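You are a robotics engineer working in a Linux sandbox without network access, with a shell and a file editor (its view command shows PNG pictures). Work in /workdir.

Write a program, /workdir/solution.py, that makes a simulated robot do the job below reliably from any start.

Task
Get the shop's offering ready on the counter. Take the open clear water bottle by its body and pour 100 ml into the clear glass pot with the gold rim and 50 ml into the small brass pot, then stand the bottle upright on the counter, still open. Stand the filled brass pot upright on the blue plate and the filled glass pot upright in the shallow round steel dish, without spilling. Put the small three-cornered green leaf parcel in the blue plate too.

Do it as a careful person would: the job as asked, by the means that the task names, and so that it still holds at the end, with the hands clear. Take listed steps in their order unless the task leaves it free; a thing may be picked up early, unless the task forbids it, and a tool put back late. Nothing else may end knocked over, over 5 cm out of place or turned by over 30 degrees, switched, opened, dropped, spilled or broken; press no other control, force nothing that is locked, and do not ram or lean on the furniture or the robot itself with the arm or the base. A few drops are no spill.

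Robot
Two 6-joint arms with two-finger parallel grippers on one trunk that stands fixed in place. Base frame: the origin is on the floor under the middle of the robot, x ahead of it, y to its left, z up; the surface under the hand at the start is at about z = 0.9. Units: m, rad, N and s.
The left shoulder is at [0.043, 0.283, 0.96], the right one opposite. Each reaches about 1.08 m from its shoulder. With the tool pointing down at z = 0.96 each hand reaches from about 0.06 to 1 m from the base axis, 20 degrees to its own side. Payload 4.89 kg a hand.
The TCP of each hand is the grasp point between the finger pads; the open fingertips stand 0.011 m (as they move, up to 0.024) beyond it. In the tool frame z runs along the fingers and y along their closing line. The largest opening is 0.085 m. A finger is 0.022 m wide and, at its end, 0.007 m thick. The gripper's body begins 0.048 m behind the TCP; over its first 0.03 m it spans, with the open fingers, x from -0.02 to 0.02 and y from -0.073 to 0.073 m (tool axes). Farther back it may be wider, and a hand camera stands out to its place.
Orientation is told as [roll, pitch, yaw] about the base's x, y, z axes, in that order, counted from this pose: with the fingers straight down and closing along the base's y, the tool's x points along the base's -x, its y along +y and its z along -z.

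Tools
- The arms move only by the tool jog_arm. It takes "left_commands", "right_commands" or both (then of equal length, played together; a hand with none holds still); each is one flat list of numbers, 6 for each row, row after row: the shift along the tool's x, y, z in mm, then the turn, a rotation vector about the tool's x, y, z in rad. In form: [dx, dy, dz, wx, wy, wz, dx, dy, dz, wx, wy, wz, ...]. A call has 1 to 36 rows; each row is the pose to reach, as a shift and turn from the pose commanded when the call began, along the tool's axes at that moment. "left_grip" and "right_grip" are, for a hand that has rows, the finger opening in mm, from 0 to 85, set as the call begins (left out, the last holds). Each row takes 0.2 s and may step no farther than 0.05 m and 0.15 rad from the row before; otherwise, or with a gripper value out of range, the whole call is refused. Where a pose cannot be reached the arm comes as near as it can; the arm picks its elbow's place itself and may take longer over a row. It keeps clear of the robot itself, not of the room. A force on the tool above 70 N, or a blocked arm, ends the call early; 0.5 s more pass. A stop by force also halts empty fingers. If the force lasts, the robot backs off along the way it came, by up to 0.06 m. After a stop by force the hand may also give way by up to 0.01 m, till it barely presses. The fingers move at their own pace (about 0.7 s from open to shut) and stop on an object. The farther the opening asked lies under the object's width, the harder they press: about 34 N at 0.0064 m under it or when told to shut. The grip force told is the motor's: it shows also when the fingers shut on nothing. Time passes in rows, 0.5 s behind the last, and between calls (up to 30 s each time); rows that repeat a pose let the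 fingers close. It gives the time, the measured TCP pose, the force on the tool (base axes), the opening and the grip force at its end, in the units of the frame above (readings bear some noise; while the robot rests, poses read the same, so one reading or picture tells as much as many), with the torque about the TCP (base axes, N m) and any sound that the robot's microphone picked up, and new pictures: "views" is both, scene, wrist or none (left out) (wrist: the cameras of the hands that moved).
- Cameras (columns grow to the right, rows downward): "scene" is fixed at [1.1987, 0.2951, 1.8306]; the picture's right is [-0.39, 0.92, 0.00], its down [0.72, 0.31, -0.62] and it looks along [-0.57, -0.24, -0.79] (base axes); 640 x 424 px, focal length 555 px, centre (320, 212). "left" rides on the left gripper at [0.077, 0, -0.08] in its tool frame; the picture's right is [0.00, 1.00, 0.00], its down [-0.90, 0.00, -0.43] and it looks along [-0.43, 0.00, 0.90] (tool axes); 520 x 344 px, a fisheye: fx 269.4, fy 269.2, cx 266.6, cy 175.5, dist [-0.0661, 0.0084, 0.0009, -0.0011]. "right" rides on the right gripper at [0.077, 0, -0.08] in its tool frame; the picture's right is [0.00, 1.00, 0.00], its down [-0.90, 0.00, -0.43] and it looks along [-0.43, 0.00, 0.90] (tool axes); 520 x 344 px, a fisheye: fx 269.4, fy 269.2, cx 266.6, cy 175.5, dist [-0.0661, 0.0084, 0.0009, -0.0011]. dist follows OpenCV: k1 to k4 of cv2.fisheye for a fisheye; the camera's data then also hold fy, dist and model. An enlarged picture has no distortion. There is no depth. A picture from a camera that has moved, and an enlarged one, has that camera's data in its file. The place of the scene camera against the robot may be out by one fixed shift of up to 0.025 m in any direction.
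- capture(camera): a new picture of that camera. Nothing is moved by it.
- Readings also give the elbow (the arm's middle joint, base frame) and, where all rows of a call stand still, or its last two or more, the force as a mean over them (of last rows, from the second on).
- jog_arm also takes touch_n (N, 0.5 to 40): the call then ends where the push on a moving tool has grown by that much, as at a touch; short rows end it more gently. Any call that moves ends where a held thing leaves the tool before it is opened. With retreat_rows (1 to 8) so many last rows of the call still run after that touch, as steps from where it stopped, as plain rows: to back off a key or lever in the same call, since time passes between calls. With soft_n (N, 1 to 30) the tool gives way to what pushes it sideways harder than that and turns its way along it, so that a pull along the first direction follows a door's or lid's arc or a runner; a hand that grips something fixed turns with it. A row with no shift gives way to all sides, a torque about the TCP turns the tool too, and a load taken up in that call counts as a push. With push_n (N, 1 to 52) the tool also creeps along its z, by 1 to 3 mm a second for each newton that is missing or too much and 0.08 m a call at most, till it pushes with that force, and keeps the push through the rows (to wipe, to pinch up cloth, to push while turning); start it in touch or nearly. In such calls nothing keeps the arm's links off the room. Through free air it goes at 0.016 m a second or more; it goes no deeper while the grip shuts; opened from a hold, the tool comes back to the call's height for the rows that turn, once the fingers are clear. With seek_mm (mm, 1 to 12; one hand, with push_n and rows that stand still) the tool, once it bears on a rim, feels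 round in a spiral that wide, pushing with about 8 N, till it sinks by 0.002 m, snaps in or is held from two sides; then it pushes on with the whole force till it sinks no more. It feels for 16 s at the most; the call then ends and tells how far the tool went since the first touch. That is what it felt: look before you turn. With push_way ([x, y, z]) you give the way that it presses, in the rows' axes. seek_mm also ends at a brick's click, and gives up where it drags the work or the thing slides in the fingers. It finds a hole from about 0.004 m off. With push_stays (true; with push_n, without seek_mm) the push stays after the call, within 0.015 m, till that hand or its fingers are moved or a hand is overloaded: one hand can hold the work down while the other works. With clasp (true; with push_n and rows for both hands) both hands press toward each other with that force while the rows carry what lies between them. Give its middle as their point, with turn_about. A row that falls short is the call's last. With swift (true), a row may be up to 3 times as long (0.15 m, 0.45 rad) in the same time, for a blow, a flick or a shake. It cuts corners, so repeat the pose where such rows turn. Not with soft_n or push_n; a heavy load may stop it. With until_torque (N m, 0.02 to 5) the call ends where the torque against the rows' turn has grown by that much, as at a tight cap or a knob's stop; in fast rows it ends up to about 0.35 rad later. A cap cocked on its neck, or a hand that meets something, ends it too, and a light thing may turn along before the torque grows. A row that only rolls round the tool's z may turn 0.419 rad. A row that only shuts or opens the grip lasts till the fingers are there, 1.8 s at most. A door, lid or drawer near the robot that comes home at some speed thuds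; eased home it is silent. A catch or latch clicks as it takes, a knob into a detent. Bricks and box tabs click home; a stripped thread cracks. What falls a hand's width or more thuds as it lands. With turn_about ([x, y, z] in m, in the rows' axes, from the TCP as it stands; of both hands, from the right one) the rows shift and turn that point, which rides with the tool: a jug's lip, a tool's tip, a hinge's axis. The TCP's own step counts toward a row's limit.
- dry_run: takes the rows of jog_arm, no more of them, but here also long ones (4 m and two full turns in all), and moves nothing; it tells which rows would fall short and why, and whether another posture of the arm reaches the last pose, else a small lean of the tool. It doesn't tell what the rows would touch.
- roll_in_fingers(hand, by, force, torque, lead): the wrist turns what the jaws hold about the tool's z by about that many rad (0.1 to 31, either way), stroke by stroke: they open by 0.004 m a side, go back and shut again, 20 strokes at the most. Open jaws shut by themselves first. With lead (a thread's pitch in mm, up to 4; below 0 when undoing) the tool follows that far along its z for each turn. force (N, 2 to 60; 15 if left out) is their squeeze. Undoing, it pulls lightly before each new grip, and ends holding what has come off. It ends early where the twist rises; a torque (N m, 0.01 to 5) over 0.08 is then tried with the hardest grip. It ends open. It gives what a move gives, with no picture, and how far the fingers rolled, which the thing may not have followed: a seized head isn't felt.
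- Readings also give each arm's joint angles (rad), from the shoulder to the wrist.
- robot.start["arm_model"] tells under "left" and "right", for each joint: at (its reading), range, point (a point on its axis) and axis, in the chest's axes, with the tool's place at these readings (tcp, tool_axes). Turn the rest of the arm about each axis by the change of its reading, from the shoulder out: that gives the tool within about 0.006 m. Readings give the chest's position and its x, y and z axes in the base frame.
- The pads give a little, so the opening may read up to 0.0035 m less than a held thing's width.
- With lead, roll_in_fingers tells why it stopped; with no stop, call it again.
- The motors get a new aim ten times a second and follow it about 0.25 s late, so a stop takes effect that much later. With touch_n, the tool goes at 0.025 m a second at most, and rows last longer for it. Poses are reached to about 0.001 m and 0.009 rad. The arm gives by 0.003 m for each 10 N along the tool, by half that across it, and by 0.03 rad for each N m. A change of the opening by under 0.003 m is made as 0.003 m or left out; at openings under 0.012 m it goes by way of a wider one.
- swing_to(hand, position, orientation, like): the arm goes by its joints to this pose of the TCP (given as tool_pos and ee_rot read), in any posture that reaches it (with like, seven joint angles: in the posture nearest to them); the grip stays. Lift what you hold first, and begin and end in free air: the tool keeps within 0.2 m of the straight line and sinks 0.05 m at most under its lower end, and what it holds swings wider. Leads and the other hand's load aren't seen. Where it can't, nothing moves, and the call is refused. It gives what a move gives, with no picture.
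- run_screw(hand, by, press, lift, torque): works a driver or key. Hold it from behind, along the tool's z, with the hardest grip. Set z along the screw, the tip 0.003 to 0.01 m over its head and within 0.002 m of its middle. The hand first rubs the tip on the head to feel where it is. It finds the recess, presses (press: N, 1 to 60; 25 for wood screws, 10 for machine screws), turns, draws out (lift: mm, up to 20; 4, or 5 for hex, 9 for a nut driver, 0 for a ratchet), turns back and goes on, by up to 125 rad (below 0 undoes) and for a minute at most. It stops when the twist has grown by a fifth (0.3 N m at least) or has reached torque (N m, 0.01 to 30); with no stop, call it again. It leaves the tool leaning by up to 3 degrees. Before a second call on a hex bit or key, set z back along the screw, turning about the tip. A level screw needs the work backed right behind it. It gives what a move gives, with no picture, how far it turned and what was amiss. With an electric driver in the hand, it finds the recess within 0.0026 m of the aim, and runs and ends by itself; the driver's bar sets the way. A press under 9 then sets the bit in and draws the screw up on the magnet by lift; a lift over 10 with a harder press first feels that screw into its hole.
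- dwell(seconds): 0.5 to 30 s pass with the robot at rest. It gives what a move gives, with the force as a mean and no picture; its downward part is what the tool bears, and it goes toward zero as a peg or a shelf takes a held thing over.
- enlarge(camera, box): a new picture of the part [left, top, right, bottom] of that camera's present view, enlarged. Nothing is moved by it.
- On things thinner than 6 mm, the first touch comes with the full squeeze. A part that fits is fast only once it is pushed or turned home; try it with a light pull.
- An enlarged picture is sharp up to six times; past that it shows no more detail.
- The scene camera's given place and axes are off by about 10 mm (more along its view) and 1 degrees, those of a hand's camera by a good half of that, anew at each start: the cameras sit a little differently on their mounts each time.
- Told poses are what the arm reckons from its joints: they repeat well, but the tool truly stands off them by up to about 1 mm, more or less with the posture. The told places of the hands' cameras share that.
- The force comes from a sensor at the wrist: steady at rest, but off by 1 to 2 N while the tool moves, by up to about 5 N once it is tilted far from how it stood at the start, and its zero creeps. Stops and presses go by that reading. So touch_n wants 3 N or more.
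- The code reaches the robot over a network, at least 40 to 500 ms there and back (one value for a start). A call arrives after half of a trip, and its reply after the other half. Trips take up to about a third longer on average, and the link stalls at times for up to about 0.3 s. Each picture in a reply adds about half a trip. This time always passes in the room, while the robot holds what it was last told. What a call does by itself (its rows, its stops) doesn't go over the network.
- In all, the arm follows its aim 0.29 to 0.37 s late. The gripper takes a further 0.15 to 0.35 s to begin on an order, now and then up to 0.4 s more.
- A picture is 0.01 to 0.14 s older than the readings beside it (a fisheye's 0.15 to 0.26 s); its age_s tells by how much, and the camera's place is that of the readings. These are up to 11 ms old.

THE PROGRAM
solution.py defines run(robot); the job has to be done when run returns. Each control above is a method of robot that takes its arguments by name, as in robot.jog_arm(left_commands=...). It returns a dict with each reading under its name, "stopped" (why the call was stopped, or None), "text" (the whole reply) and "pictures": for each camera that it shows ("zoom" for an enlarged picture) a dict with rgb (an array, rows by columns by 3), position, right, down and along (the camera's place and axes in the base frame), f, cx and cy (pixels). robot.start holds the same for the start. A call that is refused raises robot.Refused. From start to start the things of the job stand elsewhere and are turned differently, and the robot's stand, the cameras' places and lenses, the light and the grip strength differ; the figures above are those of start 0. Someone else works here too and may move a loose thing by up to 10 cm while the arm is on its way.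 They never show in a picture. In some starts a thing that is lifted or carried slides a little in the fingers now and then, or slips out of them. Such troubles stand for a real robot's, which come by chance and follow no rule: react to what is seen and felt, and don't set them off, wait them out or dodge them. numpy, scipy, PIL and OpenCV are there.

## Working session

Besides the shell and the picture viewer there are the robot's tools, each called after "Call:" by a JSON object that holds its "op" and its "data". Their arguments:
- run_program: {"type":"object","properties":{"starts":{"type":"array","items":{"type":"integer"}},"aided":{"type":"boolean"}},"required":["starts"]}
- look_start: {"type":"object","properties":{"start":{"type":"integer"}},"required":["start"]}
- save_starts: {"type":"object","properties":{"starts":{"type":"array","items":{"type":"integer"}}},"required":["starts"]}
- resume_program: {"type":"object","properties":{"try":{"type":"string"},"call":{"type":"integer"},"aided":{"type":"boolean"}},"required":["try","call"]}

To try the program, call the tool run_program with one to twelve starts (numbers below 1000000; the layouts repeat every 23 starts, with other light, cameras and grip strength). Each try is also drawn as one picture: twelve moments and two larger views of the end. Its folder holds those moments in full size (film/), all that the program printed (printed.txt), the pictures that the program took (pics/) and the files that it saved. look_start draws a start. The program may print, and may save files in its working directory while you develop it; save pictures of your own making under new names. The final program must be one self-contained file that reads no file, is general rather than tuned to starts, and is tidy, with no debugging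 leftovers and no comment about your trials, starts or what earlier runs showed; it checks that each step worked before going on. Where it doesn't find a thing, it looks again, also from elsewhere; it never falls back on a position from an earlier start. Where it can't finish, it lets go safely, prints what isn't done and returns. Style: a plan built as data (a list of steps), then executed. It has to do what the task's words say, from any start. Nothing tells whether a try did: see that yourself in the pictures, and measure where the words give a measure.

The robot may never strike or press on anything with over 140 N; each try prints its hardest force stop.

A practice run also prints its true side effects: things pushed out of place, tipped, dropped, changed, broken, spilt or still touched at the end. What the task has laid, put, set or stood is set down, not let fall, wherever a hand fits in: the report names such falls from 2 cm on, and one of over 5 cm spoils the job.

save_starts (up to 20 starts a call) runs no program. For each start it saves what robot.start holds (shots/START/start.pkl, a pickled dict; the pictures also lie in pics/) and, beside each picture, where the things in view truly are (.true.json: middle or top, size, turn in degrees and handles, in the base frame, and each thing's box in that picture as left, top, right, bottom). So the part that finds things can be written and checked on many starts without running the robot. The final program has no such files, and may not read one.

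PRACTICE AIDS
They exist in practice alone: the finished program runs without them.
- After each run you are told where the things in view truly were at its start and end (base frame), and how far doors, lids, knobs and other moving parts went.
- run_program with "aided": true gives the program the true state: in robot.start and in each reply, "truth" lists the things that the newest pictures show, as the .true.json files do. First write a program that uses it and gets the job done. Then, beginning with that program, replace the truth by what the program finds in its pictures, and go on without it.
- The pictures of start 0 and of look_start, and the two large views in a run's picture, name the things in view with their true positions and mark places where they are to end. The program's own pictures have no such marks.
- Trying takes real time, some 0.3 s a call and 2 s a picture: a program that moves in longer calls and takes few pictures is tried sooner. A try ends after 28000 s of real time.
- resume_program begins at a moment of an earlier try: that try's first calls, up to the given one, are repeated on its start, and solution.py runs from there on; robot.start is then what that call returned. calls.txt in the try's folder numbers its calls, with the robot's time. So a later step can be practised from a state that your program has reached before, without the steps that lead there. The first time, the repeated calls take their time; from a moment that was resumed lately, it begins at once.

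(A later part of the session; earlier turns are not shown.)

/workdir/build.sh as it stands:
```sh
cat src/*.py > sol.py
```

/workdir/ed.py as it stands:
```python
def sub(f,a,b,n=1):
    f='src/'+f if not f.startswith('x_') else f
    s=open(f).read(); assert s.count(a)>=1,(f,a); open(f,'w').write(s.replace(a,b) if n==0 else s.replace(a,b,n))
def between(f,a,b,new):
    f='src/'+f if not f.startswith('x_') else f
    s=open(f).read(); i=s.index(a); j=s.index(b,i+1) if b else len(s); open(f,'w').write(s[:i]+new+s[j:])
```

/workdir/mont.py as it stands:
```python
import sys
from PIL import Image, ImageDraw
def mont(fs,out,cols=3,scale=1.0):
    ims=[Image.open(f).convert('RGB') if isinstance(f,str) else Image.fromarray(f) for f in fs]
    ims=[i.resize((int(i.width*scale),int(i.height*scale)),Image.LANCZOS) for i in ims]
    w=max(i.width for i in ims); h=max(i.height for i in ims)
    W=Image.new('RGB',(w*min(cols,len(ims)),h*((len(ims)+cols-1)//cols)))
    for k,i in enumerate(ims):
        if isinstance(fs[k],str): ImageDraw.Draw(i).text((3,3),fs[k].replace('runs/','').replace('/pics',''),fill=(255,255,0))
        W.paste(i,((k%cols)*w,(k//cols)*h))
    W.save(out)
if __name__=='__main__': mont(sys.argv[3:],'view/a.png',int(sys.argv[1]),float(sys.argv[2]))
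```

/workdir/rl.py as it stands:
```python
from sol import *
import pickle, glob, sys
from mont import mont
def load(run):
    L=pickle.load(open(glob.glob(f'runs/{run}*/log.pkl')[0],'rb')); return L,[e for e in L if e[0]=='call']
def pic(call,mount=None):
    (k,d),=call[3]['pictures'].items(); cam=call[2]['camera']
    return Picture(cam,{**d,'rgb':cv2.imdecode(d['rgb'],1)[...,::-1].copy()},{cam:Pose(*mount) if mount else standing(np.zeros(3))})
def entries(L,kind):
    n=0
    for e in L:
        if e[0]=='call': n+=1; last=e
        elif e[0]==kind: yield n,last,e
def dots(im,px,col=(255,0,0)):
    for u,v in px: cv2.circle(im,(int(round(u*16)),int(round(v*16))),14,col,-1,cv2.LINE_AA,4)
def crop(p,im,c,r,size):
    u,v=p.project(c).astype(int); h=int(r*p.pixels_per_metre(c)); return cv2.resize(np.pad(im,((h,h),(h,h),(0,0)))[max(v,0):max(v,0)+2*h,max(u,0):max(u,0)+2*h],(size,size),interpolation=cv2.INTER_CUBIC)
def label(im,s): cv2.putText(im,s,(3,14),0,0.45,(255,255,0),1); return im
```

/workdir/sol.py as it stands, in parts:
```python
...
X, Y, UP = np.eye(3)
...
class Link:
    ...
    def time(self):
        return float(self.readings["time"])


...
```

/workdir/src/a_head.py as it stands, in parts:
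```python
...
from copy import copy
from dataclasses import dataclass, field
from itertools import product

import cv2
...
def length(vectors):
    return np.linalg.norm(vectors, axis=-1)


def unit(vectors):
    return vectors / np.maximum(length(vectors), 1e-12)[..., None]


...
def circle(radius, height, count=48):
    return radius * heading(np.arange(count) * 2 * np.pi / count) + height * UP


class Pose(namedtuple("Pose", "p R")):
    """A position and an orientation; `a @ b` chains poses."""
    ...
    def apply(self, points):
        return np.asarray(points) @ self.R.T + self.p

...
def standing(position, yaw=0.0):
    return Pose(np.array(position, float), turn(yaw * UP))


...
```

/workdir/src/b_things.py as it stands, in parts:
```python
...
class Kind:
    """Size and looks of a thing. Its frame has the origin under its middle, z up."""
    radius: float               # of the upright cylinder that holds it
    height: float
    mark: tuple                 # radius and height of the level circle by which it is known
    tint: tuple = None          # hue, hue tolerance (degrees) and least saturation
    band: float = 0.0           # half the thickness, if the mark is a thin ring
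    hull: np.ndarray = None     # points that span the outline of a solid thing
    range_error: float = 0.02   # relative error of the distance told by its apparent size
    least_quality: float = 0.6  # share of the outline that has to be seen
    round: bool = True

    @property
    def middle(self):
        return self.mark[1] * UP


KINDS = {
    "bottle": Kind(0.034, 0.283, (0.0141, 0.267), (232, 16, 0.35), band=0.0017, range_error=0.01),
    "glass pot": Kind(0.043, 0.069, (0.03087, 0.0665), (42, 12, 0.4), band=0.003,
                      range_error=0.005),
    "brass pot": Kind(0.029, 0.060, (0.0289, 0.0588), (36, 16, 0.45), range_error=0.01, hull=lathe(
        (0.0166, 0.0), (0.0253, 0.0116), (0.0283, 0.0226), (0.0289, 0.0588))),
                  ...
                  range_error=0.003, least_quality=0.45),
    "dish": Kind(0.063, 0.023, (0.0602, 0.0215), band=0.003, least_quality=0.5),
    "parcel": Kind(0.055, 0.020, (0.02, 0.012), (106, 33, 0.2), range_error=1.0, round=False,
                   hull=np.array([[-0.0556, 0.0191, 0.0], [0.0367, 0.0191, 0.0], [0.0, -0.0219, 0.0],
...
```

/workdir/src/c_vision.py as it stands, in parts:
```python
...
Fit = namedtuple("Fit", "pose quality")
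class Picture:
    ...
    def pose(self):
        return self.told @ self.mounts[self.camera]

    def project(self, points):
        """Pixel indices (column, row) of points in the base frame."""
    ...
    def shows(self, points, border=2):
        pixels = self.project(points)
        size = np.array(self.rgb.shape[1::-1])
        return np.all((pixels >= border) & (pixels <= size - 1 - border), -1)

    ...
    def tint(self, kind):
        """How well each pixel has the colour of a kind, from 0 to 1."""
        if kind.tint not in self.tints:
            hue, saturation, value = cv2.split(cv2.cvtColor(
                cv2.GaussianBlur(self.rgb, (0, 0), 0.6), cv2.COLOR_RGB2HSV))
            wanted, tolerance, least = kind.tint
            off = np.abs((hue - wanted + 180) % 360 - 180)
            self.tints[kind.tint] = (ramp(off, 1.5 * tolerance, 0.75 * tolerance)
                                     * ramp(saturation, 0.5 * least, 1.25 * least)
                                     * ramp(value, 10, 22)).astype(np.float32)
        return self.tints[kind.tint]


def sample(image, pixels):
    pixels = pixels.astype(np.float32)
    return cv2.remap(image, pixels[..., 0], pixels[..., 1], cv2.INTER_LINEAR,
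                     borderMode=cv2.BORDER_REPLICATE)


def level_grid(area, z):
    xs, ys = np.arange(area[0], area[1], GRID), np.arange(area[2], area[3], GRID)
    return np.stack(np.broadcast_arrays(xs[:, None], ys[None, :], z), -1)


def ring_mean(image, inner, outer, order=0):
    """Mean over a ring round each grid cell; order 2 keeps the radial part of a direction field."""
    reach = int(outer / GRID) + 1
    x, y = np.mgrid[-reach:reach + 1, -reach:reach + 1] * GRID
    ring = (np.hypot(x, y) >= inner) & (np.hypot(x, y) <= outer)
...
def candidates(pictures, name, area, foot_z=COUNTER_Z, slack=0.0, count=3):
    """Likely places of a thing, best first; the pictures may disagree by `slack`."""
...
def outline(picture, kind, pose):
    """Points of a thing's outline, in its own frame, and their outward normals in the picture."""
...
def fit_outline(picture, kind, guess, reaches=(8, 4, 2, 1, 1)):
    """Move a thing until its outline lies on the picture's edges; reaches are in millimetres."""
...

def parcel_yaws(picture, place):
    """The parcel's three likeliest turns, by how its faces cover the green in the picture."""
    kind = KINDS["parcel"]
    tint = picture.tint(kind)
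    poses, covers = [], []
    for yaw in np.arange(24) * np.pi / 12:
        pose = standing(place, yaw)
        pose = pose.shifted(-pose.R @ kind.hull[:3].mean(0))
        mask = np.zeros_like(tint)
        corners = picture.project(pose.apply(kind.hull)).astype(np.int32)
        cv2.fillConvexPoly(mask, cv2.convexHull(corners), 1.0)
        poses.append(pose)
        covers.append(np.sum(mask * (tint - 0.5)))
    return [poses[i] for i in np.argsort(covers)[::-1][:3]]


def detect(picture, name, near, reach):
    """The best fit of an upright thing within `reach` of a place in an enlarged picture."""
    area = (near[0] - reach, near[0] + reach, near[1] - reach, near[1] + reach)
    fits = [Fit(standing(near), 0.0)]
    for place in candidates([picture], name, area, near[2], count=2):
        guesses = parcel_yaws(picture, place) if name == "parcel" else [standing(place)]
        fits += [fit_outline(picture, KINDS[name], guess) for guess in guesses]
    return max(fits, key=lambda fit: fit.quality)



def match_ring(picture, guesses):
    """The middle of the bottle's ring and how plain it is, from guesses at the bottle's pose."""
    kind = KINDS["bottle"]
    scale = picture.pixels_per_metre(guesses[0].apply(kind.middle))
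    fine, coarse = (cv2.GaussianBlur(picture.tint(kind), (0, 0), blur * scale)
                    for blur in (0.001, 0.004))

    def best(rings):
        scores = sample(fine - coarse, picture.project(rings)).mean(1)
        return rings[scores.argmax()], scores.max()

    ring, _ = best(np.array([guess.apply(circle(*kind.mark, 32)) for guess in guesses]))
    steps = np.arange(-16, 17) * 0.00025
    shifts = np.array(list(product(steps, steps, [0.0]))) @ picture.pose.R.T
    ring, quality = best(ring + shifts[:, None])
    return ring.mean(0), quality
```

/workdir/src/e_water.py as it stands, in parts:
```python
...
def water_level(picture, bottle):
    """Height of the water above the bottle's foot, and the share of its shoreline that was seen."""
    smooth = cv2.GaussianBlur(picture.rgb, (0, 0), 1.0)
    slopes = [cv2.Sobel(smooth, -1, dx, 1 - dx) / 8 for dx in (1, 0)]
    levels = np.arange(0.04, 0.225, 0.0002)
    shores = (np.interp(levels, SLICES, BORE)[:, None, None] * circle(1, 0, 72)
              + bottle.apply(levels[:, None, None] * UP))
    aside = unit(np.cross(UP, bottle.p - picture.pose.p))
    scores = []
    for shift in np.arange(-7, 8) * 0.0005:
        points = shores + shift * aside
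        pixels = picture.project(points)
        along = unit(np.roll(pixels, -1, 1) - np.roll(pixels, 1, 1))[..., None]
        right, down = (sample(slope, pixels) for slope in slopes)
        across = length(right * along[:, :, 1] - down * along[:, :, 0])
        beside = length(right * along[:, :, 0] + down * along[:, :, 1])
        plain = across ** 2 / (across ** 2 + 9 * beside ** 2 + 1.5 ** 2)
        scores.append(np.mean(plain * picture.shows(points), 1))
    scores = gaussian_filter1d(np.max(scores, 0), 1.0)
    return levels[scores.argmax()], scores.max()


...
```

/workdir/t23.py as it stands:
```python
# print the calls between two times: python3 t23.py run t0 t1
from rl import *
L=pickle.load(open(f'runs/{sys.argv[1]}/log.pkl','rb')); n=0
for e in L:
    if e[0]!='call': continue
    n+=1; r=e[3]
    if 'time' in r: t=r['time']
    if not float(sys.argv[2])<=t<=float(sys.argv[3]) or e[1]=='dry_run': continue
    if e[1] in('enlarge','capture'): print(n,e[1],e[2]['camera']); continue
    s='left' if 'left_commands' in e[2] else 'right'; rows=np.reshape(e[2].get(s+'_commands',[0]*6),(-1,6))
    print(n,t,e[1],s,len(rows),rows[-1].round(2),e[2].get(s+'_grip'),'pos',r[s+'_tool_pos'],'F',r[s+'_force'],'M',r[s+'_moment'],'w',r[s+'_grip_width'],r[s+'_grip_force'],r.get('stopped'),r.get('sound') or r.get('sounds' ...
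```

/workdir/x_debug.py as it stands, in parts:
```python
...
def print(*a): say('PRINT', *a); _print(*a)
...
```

View /workdir/view/a.png

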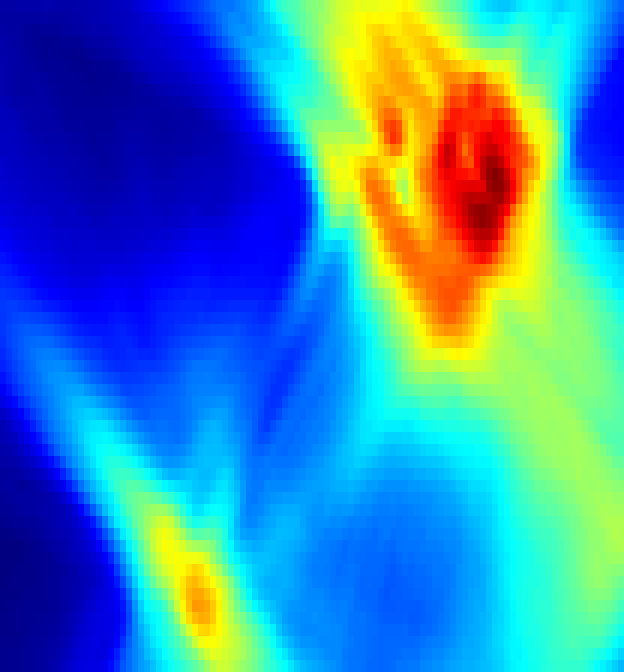

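```bash
cd /workdir && cat ed.py && python3 - <<'EOF'
from ed import *
sub('a_head.py','from dataclasses import dataclass, field\n','from dataclasses import dataclass, field\nfrom functools import cached_property\n')
sub('b_things.py','''    hull: np.ndarray = None     # points that span the outline of a solid thing
''','''    hull: np.ndarray = None     # points that span the outline of a solid thing
    creases: tuple = None       # radii and heights of the circular edges of a thing without a tint
''')
sub('b_things.py','''    "dish": Kind(0.063, 0.023, (0.0602, 0.0215), band=0.003, least_quality=0.5),
''','''    "dish": Kind(0.063, 0.023, (0.0605, 0.0215), range_error=1.0, least_quality=0.45, creases=(
        (0.05, 0.0025), (0.0582, 0.022), (0.0605, 0.0215), (0.0625, 0.0205))),
''')
sub('c_vision.py','''        return self.tints[kind.tint]

''','''        return self.tints[kind.tint]

    @cached_property
    def slopes(self):
        smooth = cv2.GaussianBlur(self.rgb, (0, 0), 1.0)
        return [cv2.Sobel(smooth, -1, dx, 1 - dx) / 8 for dx in (1, 0)]

    def edge_share(self, loops, faint):
        """For each loop of points, the share of it along which runs an edge that is not faint."""
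        pixels = self.project(loops)
        along = unit(np.roll(pixels, -1, 1) - np.roll(pixels, 1, 1))[..., None]
        right, down = (sample(slope, pixels) for slope in self.slopes)
        across = length(right * along[:, :, 1] - down * along[:, :, 0])
        beside = length(right * along[:, :, 0] + down * along[:, :, 1])
        plain = across ** 2 / (across ** 2 + 9 * beside ** 2 + faint ** 2)
        return np.mean(plain * self.shows(loops), 1)

''')
between('e_water.py','    smooth = cv2.GaussianBlur(picture.rgb, (0, 0), 1.0)','    levels = np.arange(0.04','')
between('e_water.py','    scores = []\n','    scores = gaussian_filter1d','''    scores = [picture.edge_share(shores + shift * aside, 1.5) for shift in np.arange(-7, 8) * 0.0005]
''')
sub('c_vision.py','''def parcel_yaws(''','''def fit_creases(picture, kind, guess):
    """Shift a thing on its level until its circular edges lie on the picture's."""
    loops = [circle(*crease, 60) for crease in kind.creases]
    for count, step in ((10, 0.0012), (4, 0.0003)):
        steps = np.arange(-count, count + 1) * step
        places = guess.p + np.array(list(product(steps, steps, [0.0])))
        shares = np.mean([picture.edge_share(places[:, None] + loop, 3.0) for loop in loops], 0)
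        guess = standing(places[shares.argmax()])
    return Fit(guess, shares.max())


def parcel_yaws(''')
sub('c_vision.py','''        fits += [fit_outline(picture, KINDS[name], guess) for guess in guesses]''','''        fit = fit_creases if KINDS[name].creases else fit_outline
        fits += [fit(picture, KINDS[name], guess) for guess in guesses]''')
EOF
sed -n '/^def water_level/,/^class Meter/p' src/e_water.py; sh build.sh; cat > t29.py <<'EOF'
from rl import *
import time
A=pickle.load(open('sights.pkl','rb'))
S=[s for s in A if s['name']=='dish']
R=[]; t0=time.time()
for s in S:
    p=pic(s['call'],s['mount']); old=Pose(*s['pose'])
    # near: the picture's middle on the dish's level
    ray=p.pose.R@unit(np.array([(p.rgb.shape[1]/2-p.data['cx'])/p.data['f'],(p.rgb.shape[0]/2-p.data['cy'])/p.data['f'],1]))
    eye,mark=p.pose.p,old.apply(KINDS['dish'].middle); pt=eye+(mark-eye)*(.9215-eye[2])/(mark-eye)[2]
    f=detect(p,'dish',np.r_[pt[:2],.9],.016 if s['n']>60 else .04)
    R.append((s['run'],s['n'],s['cam'],s['q'],s['ok'],f.quality,tuple(f.pose)))
print((time.time()-t0)/len(S))
pickle.dump(R,open('dish.pkl','wb'))
q=np.array([r[5] for r in R]); ok=np.array([r[4] for r in R])
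print('accepted before',np.histogram(q[ok],np.arange(0,.9,.05))[0]); print('rejected before',np.histogram(q[~ok],np.arange(0,.9,.05))[0])
idx=[i for i in np.argsort(q) if .2<q[i]<.5]; idx=[idx[int(k)] for k in np.linspace(0,len(idx)-1,24)]; ims=[]
for i in idx:
    s=S[i]; p=pic(s['call'],s['mount']); pose=Pose(*R[i][6]); im=p.rgb.astype(np.uint8).copy()
    dots(im,p.project(pose.apply(circle(.0625,.0205,30))))
    ims.append(label(crop(p,im,pose.apply(KINDS['dish'].middle),0.085,320),f"{s['run'][:3]} {s['run'][9:]} {s['n']} {s['cam']} q{q[i]:.2f}"))
mont(ims,'view/a.png',6,1)
EOF
python3 t29.py
```

```text
def sub(f,a,b,n=1):
    f='src/'+f if not f.startswith('x_') else f
    s=open(f).read(); assert s.count(a)>=1,(f,a); open(f,'w').write(s.replace(a,b) if n==0 else s.replace(a,b,n))
def between(f,a,b,new):
    f='src/'+f if not f.startswith('x_') else f
    s=open(f).read(); i=s.index(a); j=s.index(b,i+1) if b else len(s); open(f,'w').write(s[:i]+new+s[j:])
def water_level(picture, bottle):
    """Height of the water above the bottle's foot, and the share of its shoreline that was seen."""
    levels = np.arange(0.04, 0.225, 0.0002)
    shores = (np.interp(levels, SLICES, BORE)[:, None, None] * circle(1, 0, 72)
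              + bottle.apply(levels[:, None, None] * UP))
    aside = unit(np.cross(UP, bottle.p - picture.pose.p))
    scores = [picture.edge_share(shores + shift * aside, 1.5) for shift in np.arange(-7, 8) * 0.0005]
    scores = gaussian_filter1d(np.max(scores, 0), 1.0)
    return levels[scores.argmax()], scores.max()


class Meter:
0.08548710156222541
accepted before [ 0  0  0  0  0  0  3  1  1  9  2 16 31 18 40 80 73]
rejected before [ 3  0 20 18 15  2  3  2  1  1  3 17  0  1  9 13  2]
```

View /workdir/view/a.png

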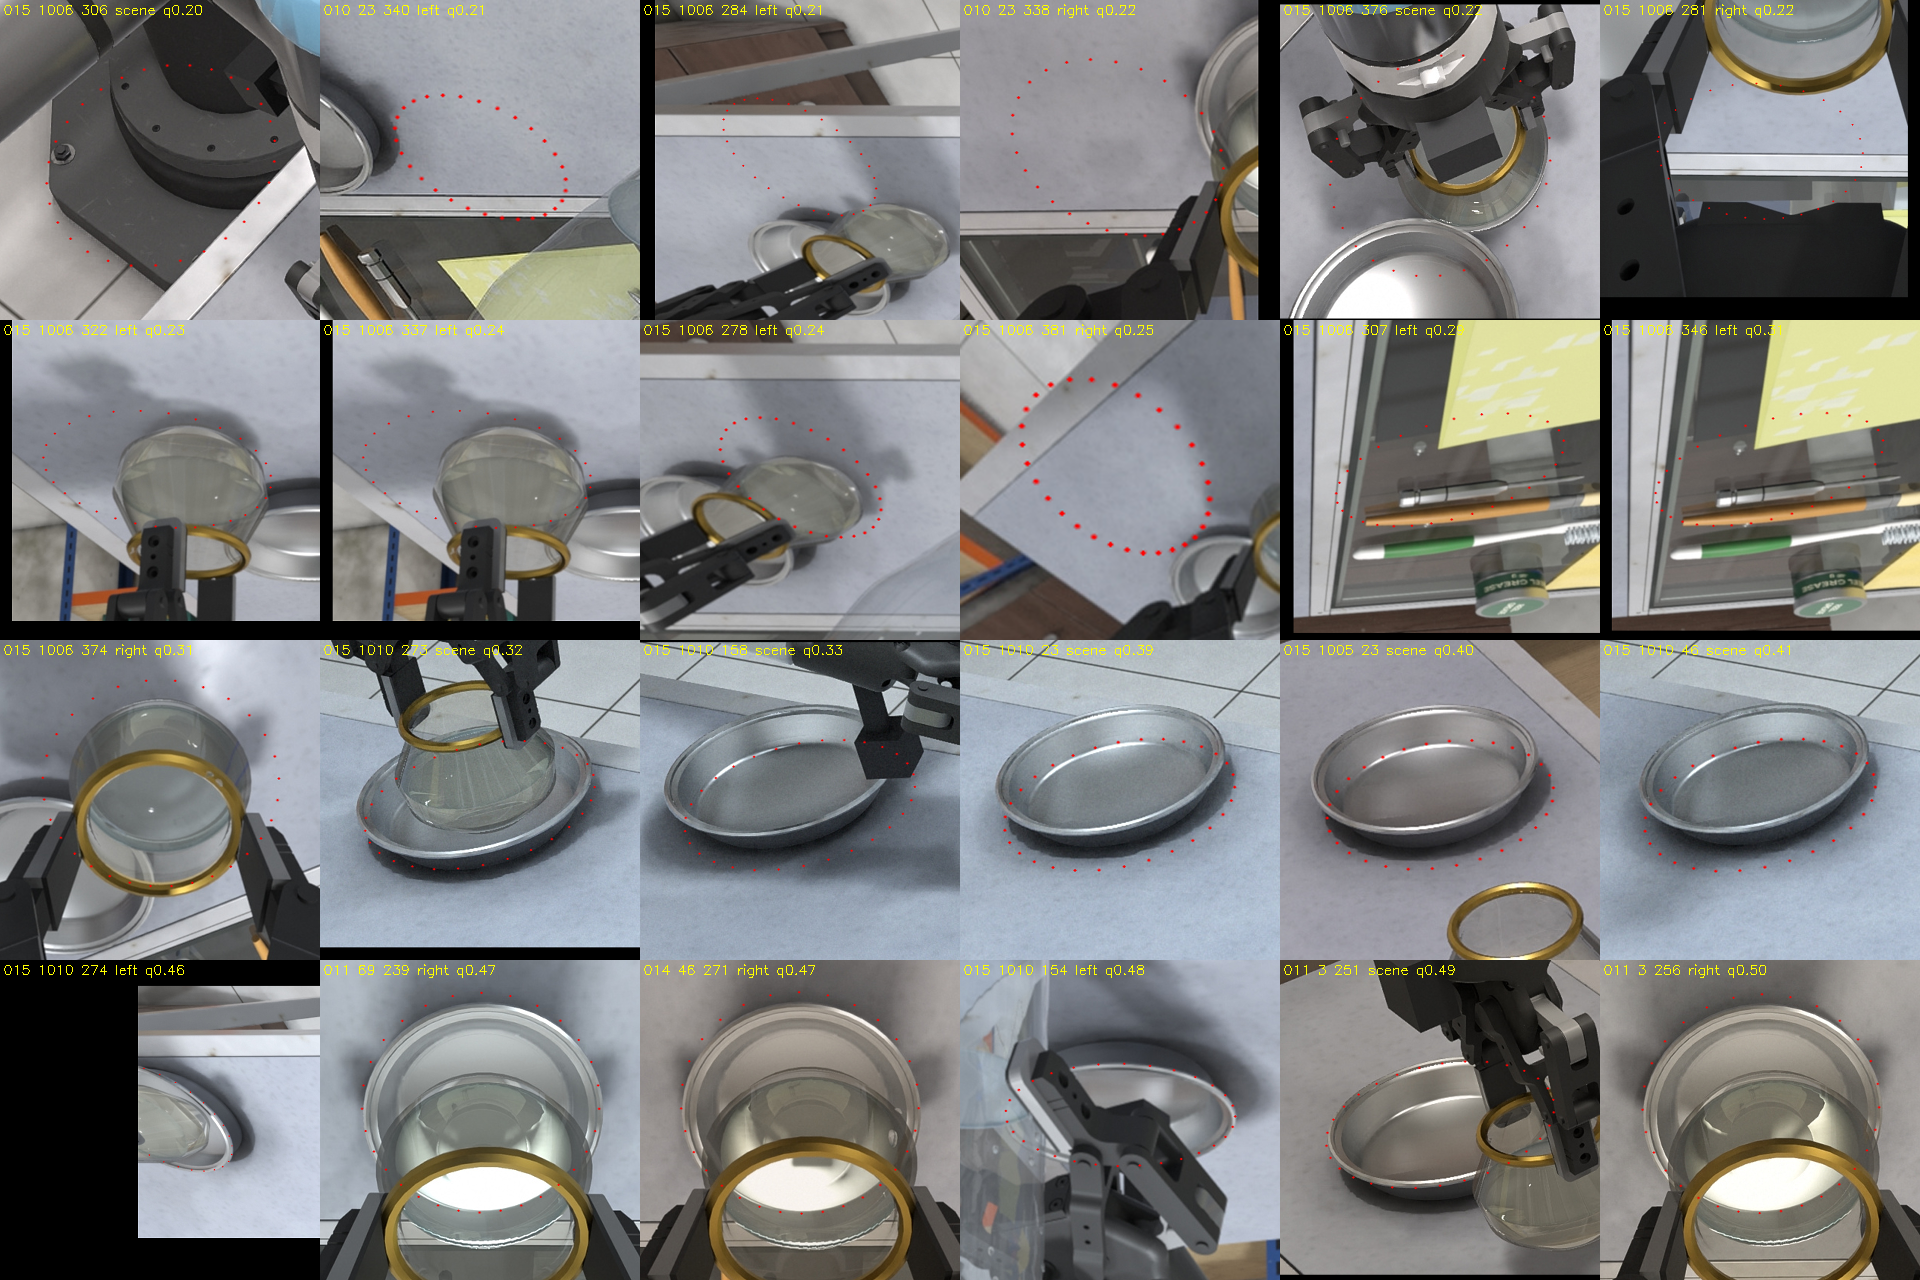

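```bash
cd /workdir && python3 - <<'EOF'
from ed import *
between('c_vision.py','def fit_creases','def parcel_yaws','''def fit_creases(picture, kind, guess, reach):
    """Shift a thing on its level until its circular edges lie on the picture's."""
    loops = [circle(*crease, 48) for crease in kind.creases]
    for steps in (np.arange(-reach, reach, 0.0012), np.arange(-4, 5) * 0.0003):
        places = guess.p + np.array(list(product(steps, steps, [0.0])))
        shares = np.mean([picture.edge_share(places[:, None] + loop, 3.0) for loop in loops], 0)
        guess = standing(places[shares.argmax()])
    return Fit(guess, shares.max())


''')
between('c_vision.py','def detect(','def match_ring','''def detect(picture, name, near, reach):
    """The best fit of an upright thing within `reach` of a place in an enlarged picture."""
    kind = KINDS[name]
    if kind.creases:
        return fit_creases(picture, kind, standing(near), reach + 0.012)
    area = (near[0] - reach, near[0] + reach, near[1] - reach, near[1] + reach)
    places = candidates([picture], name, area, near[2], count=2)
    if kind.round:
        guesses = [standing(place) for place in places + [near]]
    else:
        guesses = [pose for place in places or [near] for pose in parcel_yaws(picture, place)]
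    return max((fit_outline(picture, kind, guess) for guess in guesses), key=lambda fit: fit.quality)


''')
EOF
sh build.sh; python3 t29.py; cat > t30.py <<'EOF'
from rl import *
A=pickle.load(open('sights.pkl','rb'))
name=sys.argv[1]
S=[s for s in A if s['name']==name and not s['ok'] and s['q']>float(sys.argv[2])]
print(len(S)); ims=[]
for s in [S[int(k)] for k in np.linspace(0,len(S)-1,min(len(S),18))]:
    p=pic(s['call'],s['mount']); pose=Pose(*s['pose']); im=p.rgb.astype(np.uint8).copy()
    pts,_=outline(p,KINDS[name],pose); dots(im,p.project(pose.apply(pts)))
    ims.append(label(crop(p,im,pose.apply(KINDS[name].height/2*UP),KINDS[name].radius*1.3+.02,320),f"{s['run'][:3]} {s['run'][9:]} {s['n']} {s['cam']} q{s['q']:.2f} {1e3*(pose.p[2]-.9):.0f}"))
mont(ims,'view/b.png',6,1)
EOF
python3 t30.py "brass pot" 0.2
```

```text
0.2169253139691978
accepted before [ 0  0  0  0  0  0  0  1  0  8  6 15 26 24 36 89 70]
rejected before [ 0  0 12 22 19  3  3  0  0  2  3 17  2  3  9 13  2]
19
```

View /workdir/view/b.png

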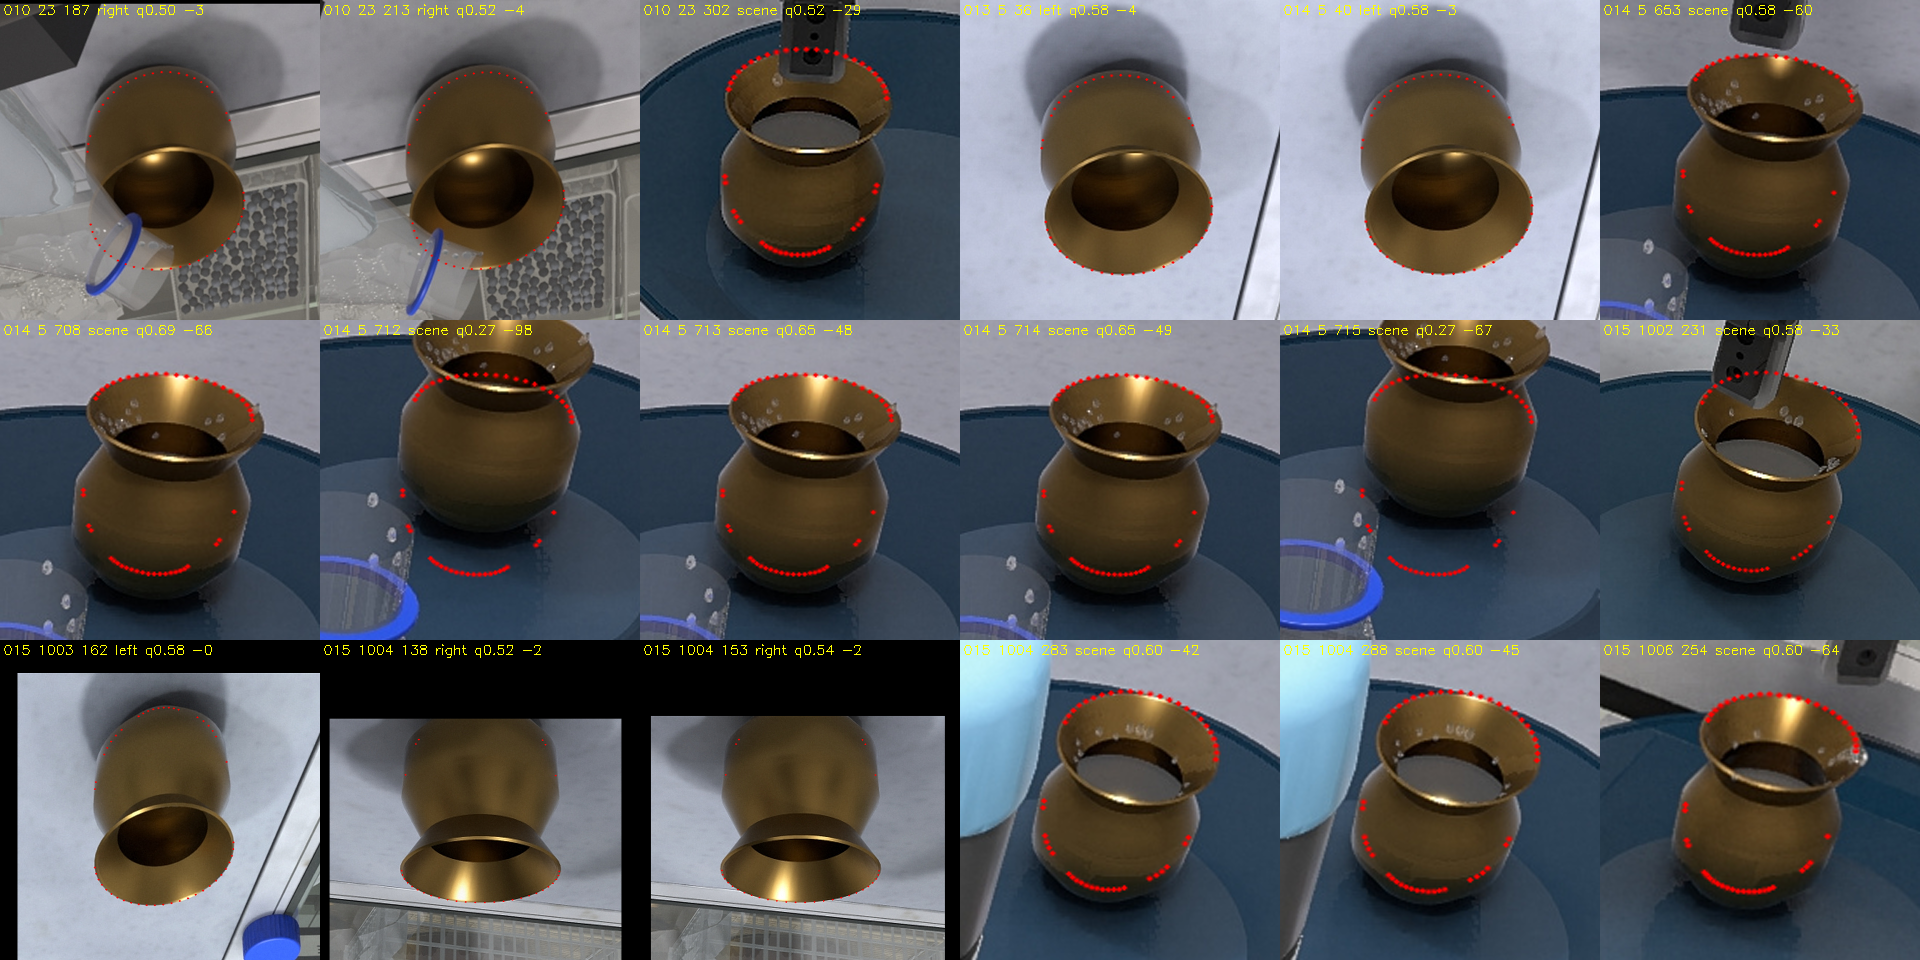

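```bash
cd /workdir && python3 t30.py "parcel" 0.3
```

```text
300
```

View /workdir/view/b.png

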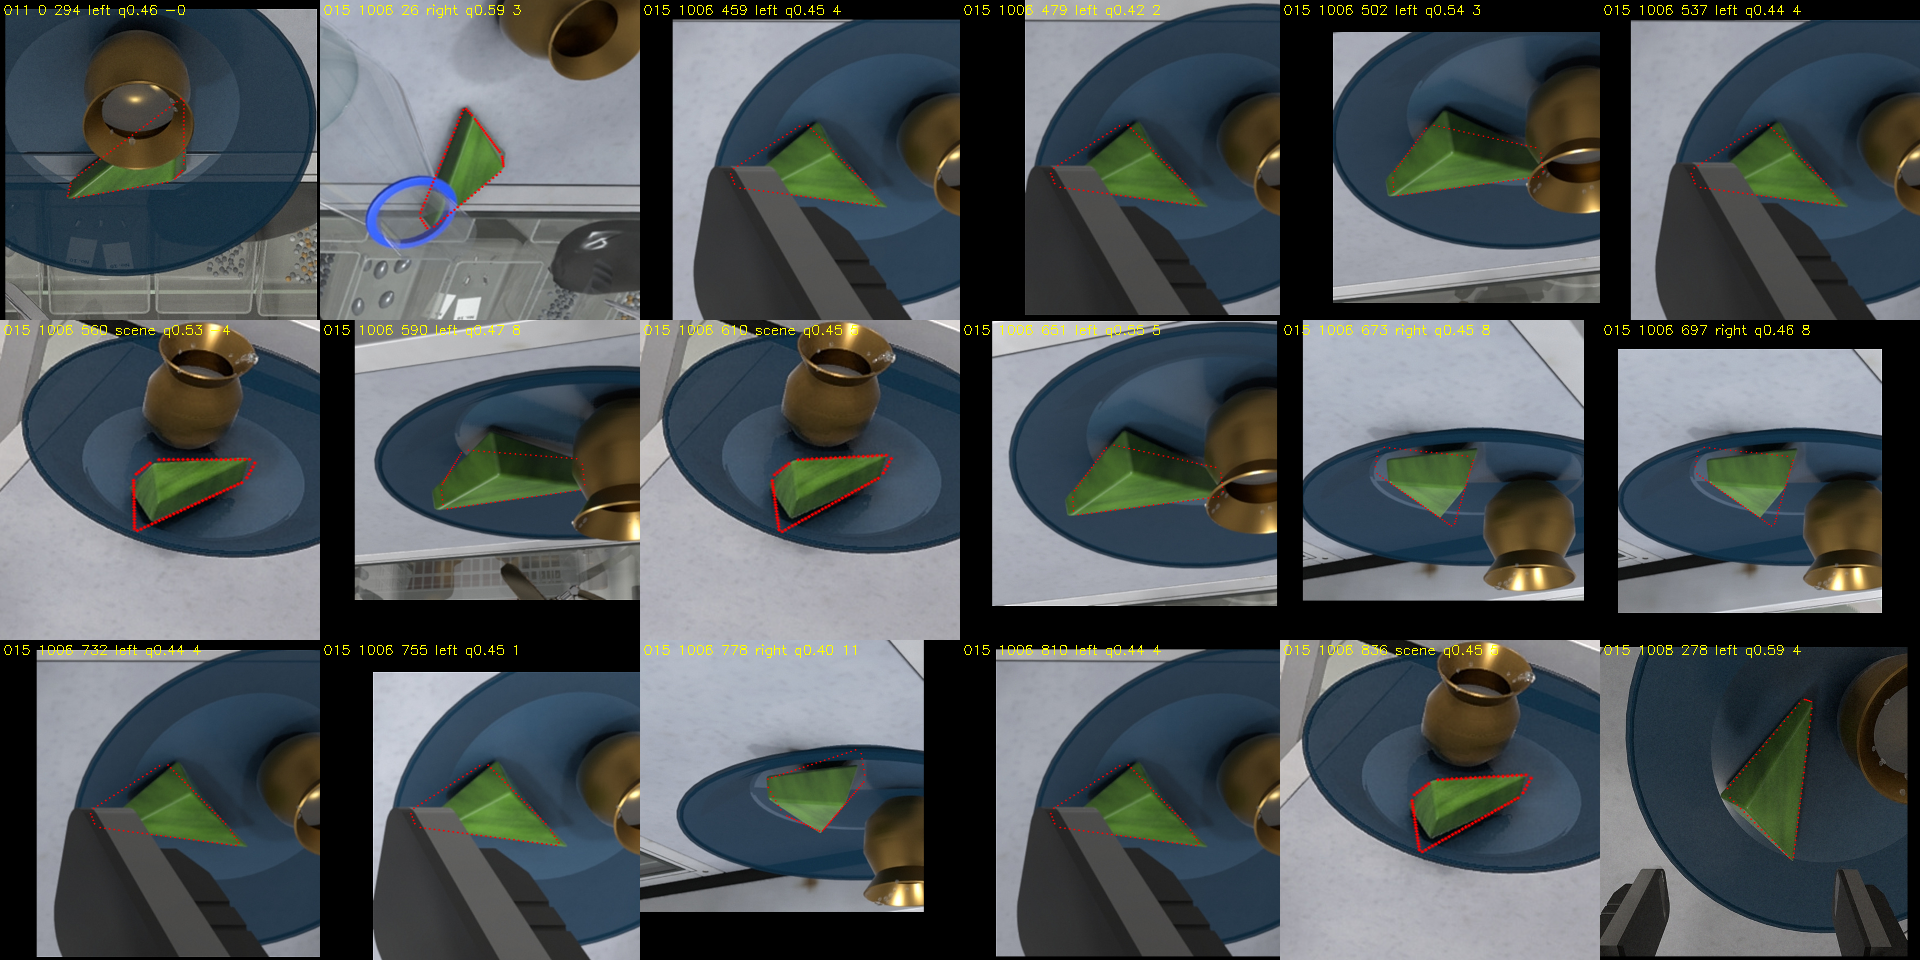

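```bash
cd /workdir && cat > t31.py <<'EOF'
from rl import *
A=pickle.load(open('sights.pkl','rb'))
S=[s for s in A if s['name']=='glass pot' and s['ok'] and s['q']>.85 and s['cam']!='scene']
rows=[]
for s in S:
    d=list(s['call'][3]['pictures'].values())[0]; e=np.array(d['position'])-s['pose'][0]
    rows.append((unit(e)[2],length(e)))
idx=np.argsort([r[0] for r in rows])[:40:13]; ims=[]
prof=[(.024,.0),(.043,.02),(.040,.033),(.036,.043),(.0325,.053),(.029,.063)]
for i in idx:
    s=S[i]; p=pic(s['call'],s['mount']); pose=Pose(*s['pose']); im=p.rgb.astype(np.uint8).copy()
    aside=unit(np.cross(UP,pose.p-p.pose.p))
    for z in np.arange(0,.071,.01):
        for r in (.030,.035,.040,.045):
            dots(im,p.project(pose.p+z*UP+np.array([[1],[-1]])*r*aside),(255,0,0) if r in(.03,.04) else (0,0,255))
    ims.append(label(crop(p,im,pose.apply(.035*UP),.055,640),f"{s['run']} {s['n']} elev {np.degrees(np.arcsin(rows[i][0])):.0f}"))
mont(ims,'view/b.png',4,1)
EOF
python3 t31.py; python3 t23.py 014_start0 0 9999 | grep -n "" | tail -5; grep -n "SEIZED\|PRINT\|lower" runs/014_start0/log.txt | cut -c1-120
```

```text
381:412 enlarge scene
382:413 enlarge right
383:414 enlarge left
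384:415 575.2 jog_arm left 2 [0.3 0.7 0.5 0.  0.  0. ] None pos [0.3998, 0.42, 1.2996] F [-0.7, 0.2, 0.3] M [0.0, -0.1, 0.0] w 0.06 0.1 None  
385:416 576.7 jog_arm right 2 [-0.1  0.2  0.4 -0.   0.   0. ] None pos [0.4002, -0.4194, 1.2995] F [-0.3, 0.1, 0.4] M [-0.02, -0.03, 0.01] w 0.0853 0.1 None  
67:  77.5 SEIZED right bottle 0.0645 32.9
228: 315.2   lower True [ 0.6488 -0.0149  1.0148]
243: 346.4   lower False [0.7402 0.1885 0.9421]
244: 350.8 SEIZED left brass pot 0.0575 33.6
253: 369.4   lower True [0.7321 0.4548 0.9462]
268: 399.0   lower False [ 0.6838 -0.221   0.9711]
269: 403.0 SEIZED right glass pot 0.0628 33.6
280: 414.5 PRINT stand the glass pot in the dish: stopped in row 5 (right hand): the held thing left the tool; the comma
296: 440.9   lower False [ 0.6939 -0.2677  0.971 ]
297: 444.7 SEIZED right glass pot 0.0635 33.2
304: 458.0   lower True [ 0.6682 -0.3847  0.9762]
318: 489.5   lower False [0.5287 0.2501 0.9256]
319: 494.6 SEIZED left parcel 0.0375 33.4
324: 498.8 PRINT put the parcel in the plate: stopped in row 10 (left hand): the held thing left the tool; the commanded
333: 523.5   lower False [0.5415 0.2659 0.9257]
334: 528.2 SEIZED left parcel 0.0375 33.2
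342: 549.0   lower True [0.6946 0.3891 0.9391]
359: 576.7 PRINT Done: 98 ml in the glass pot, 47 ml in the brass pot
```

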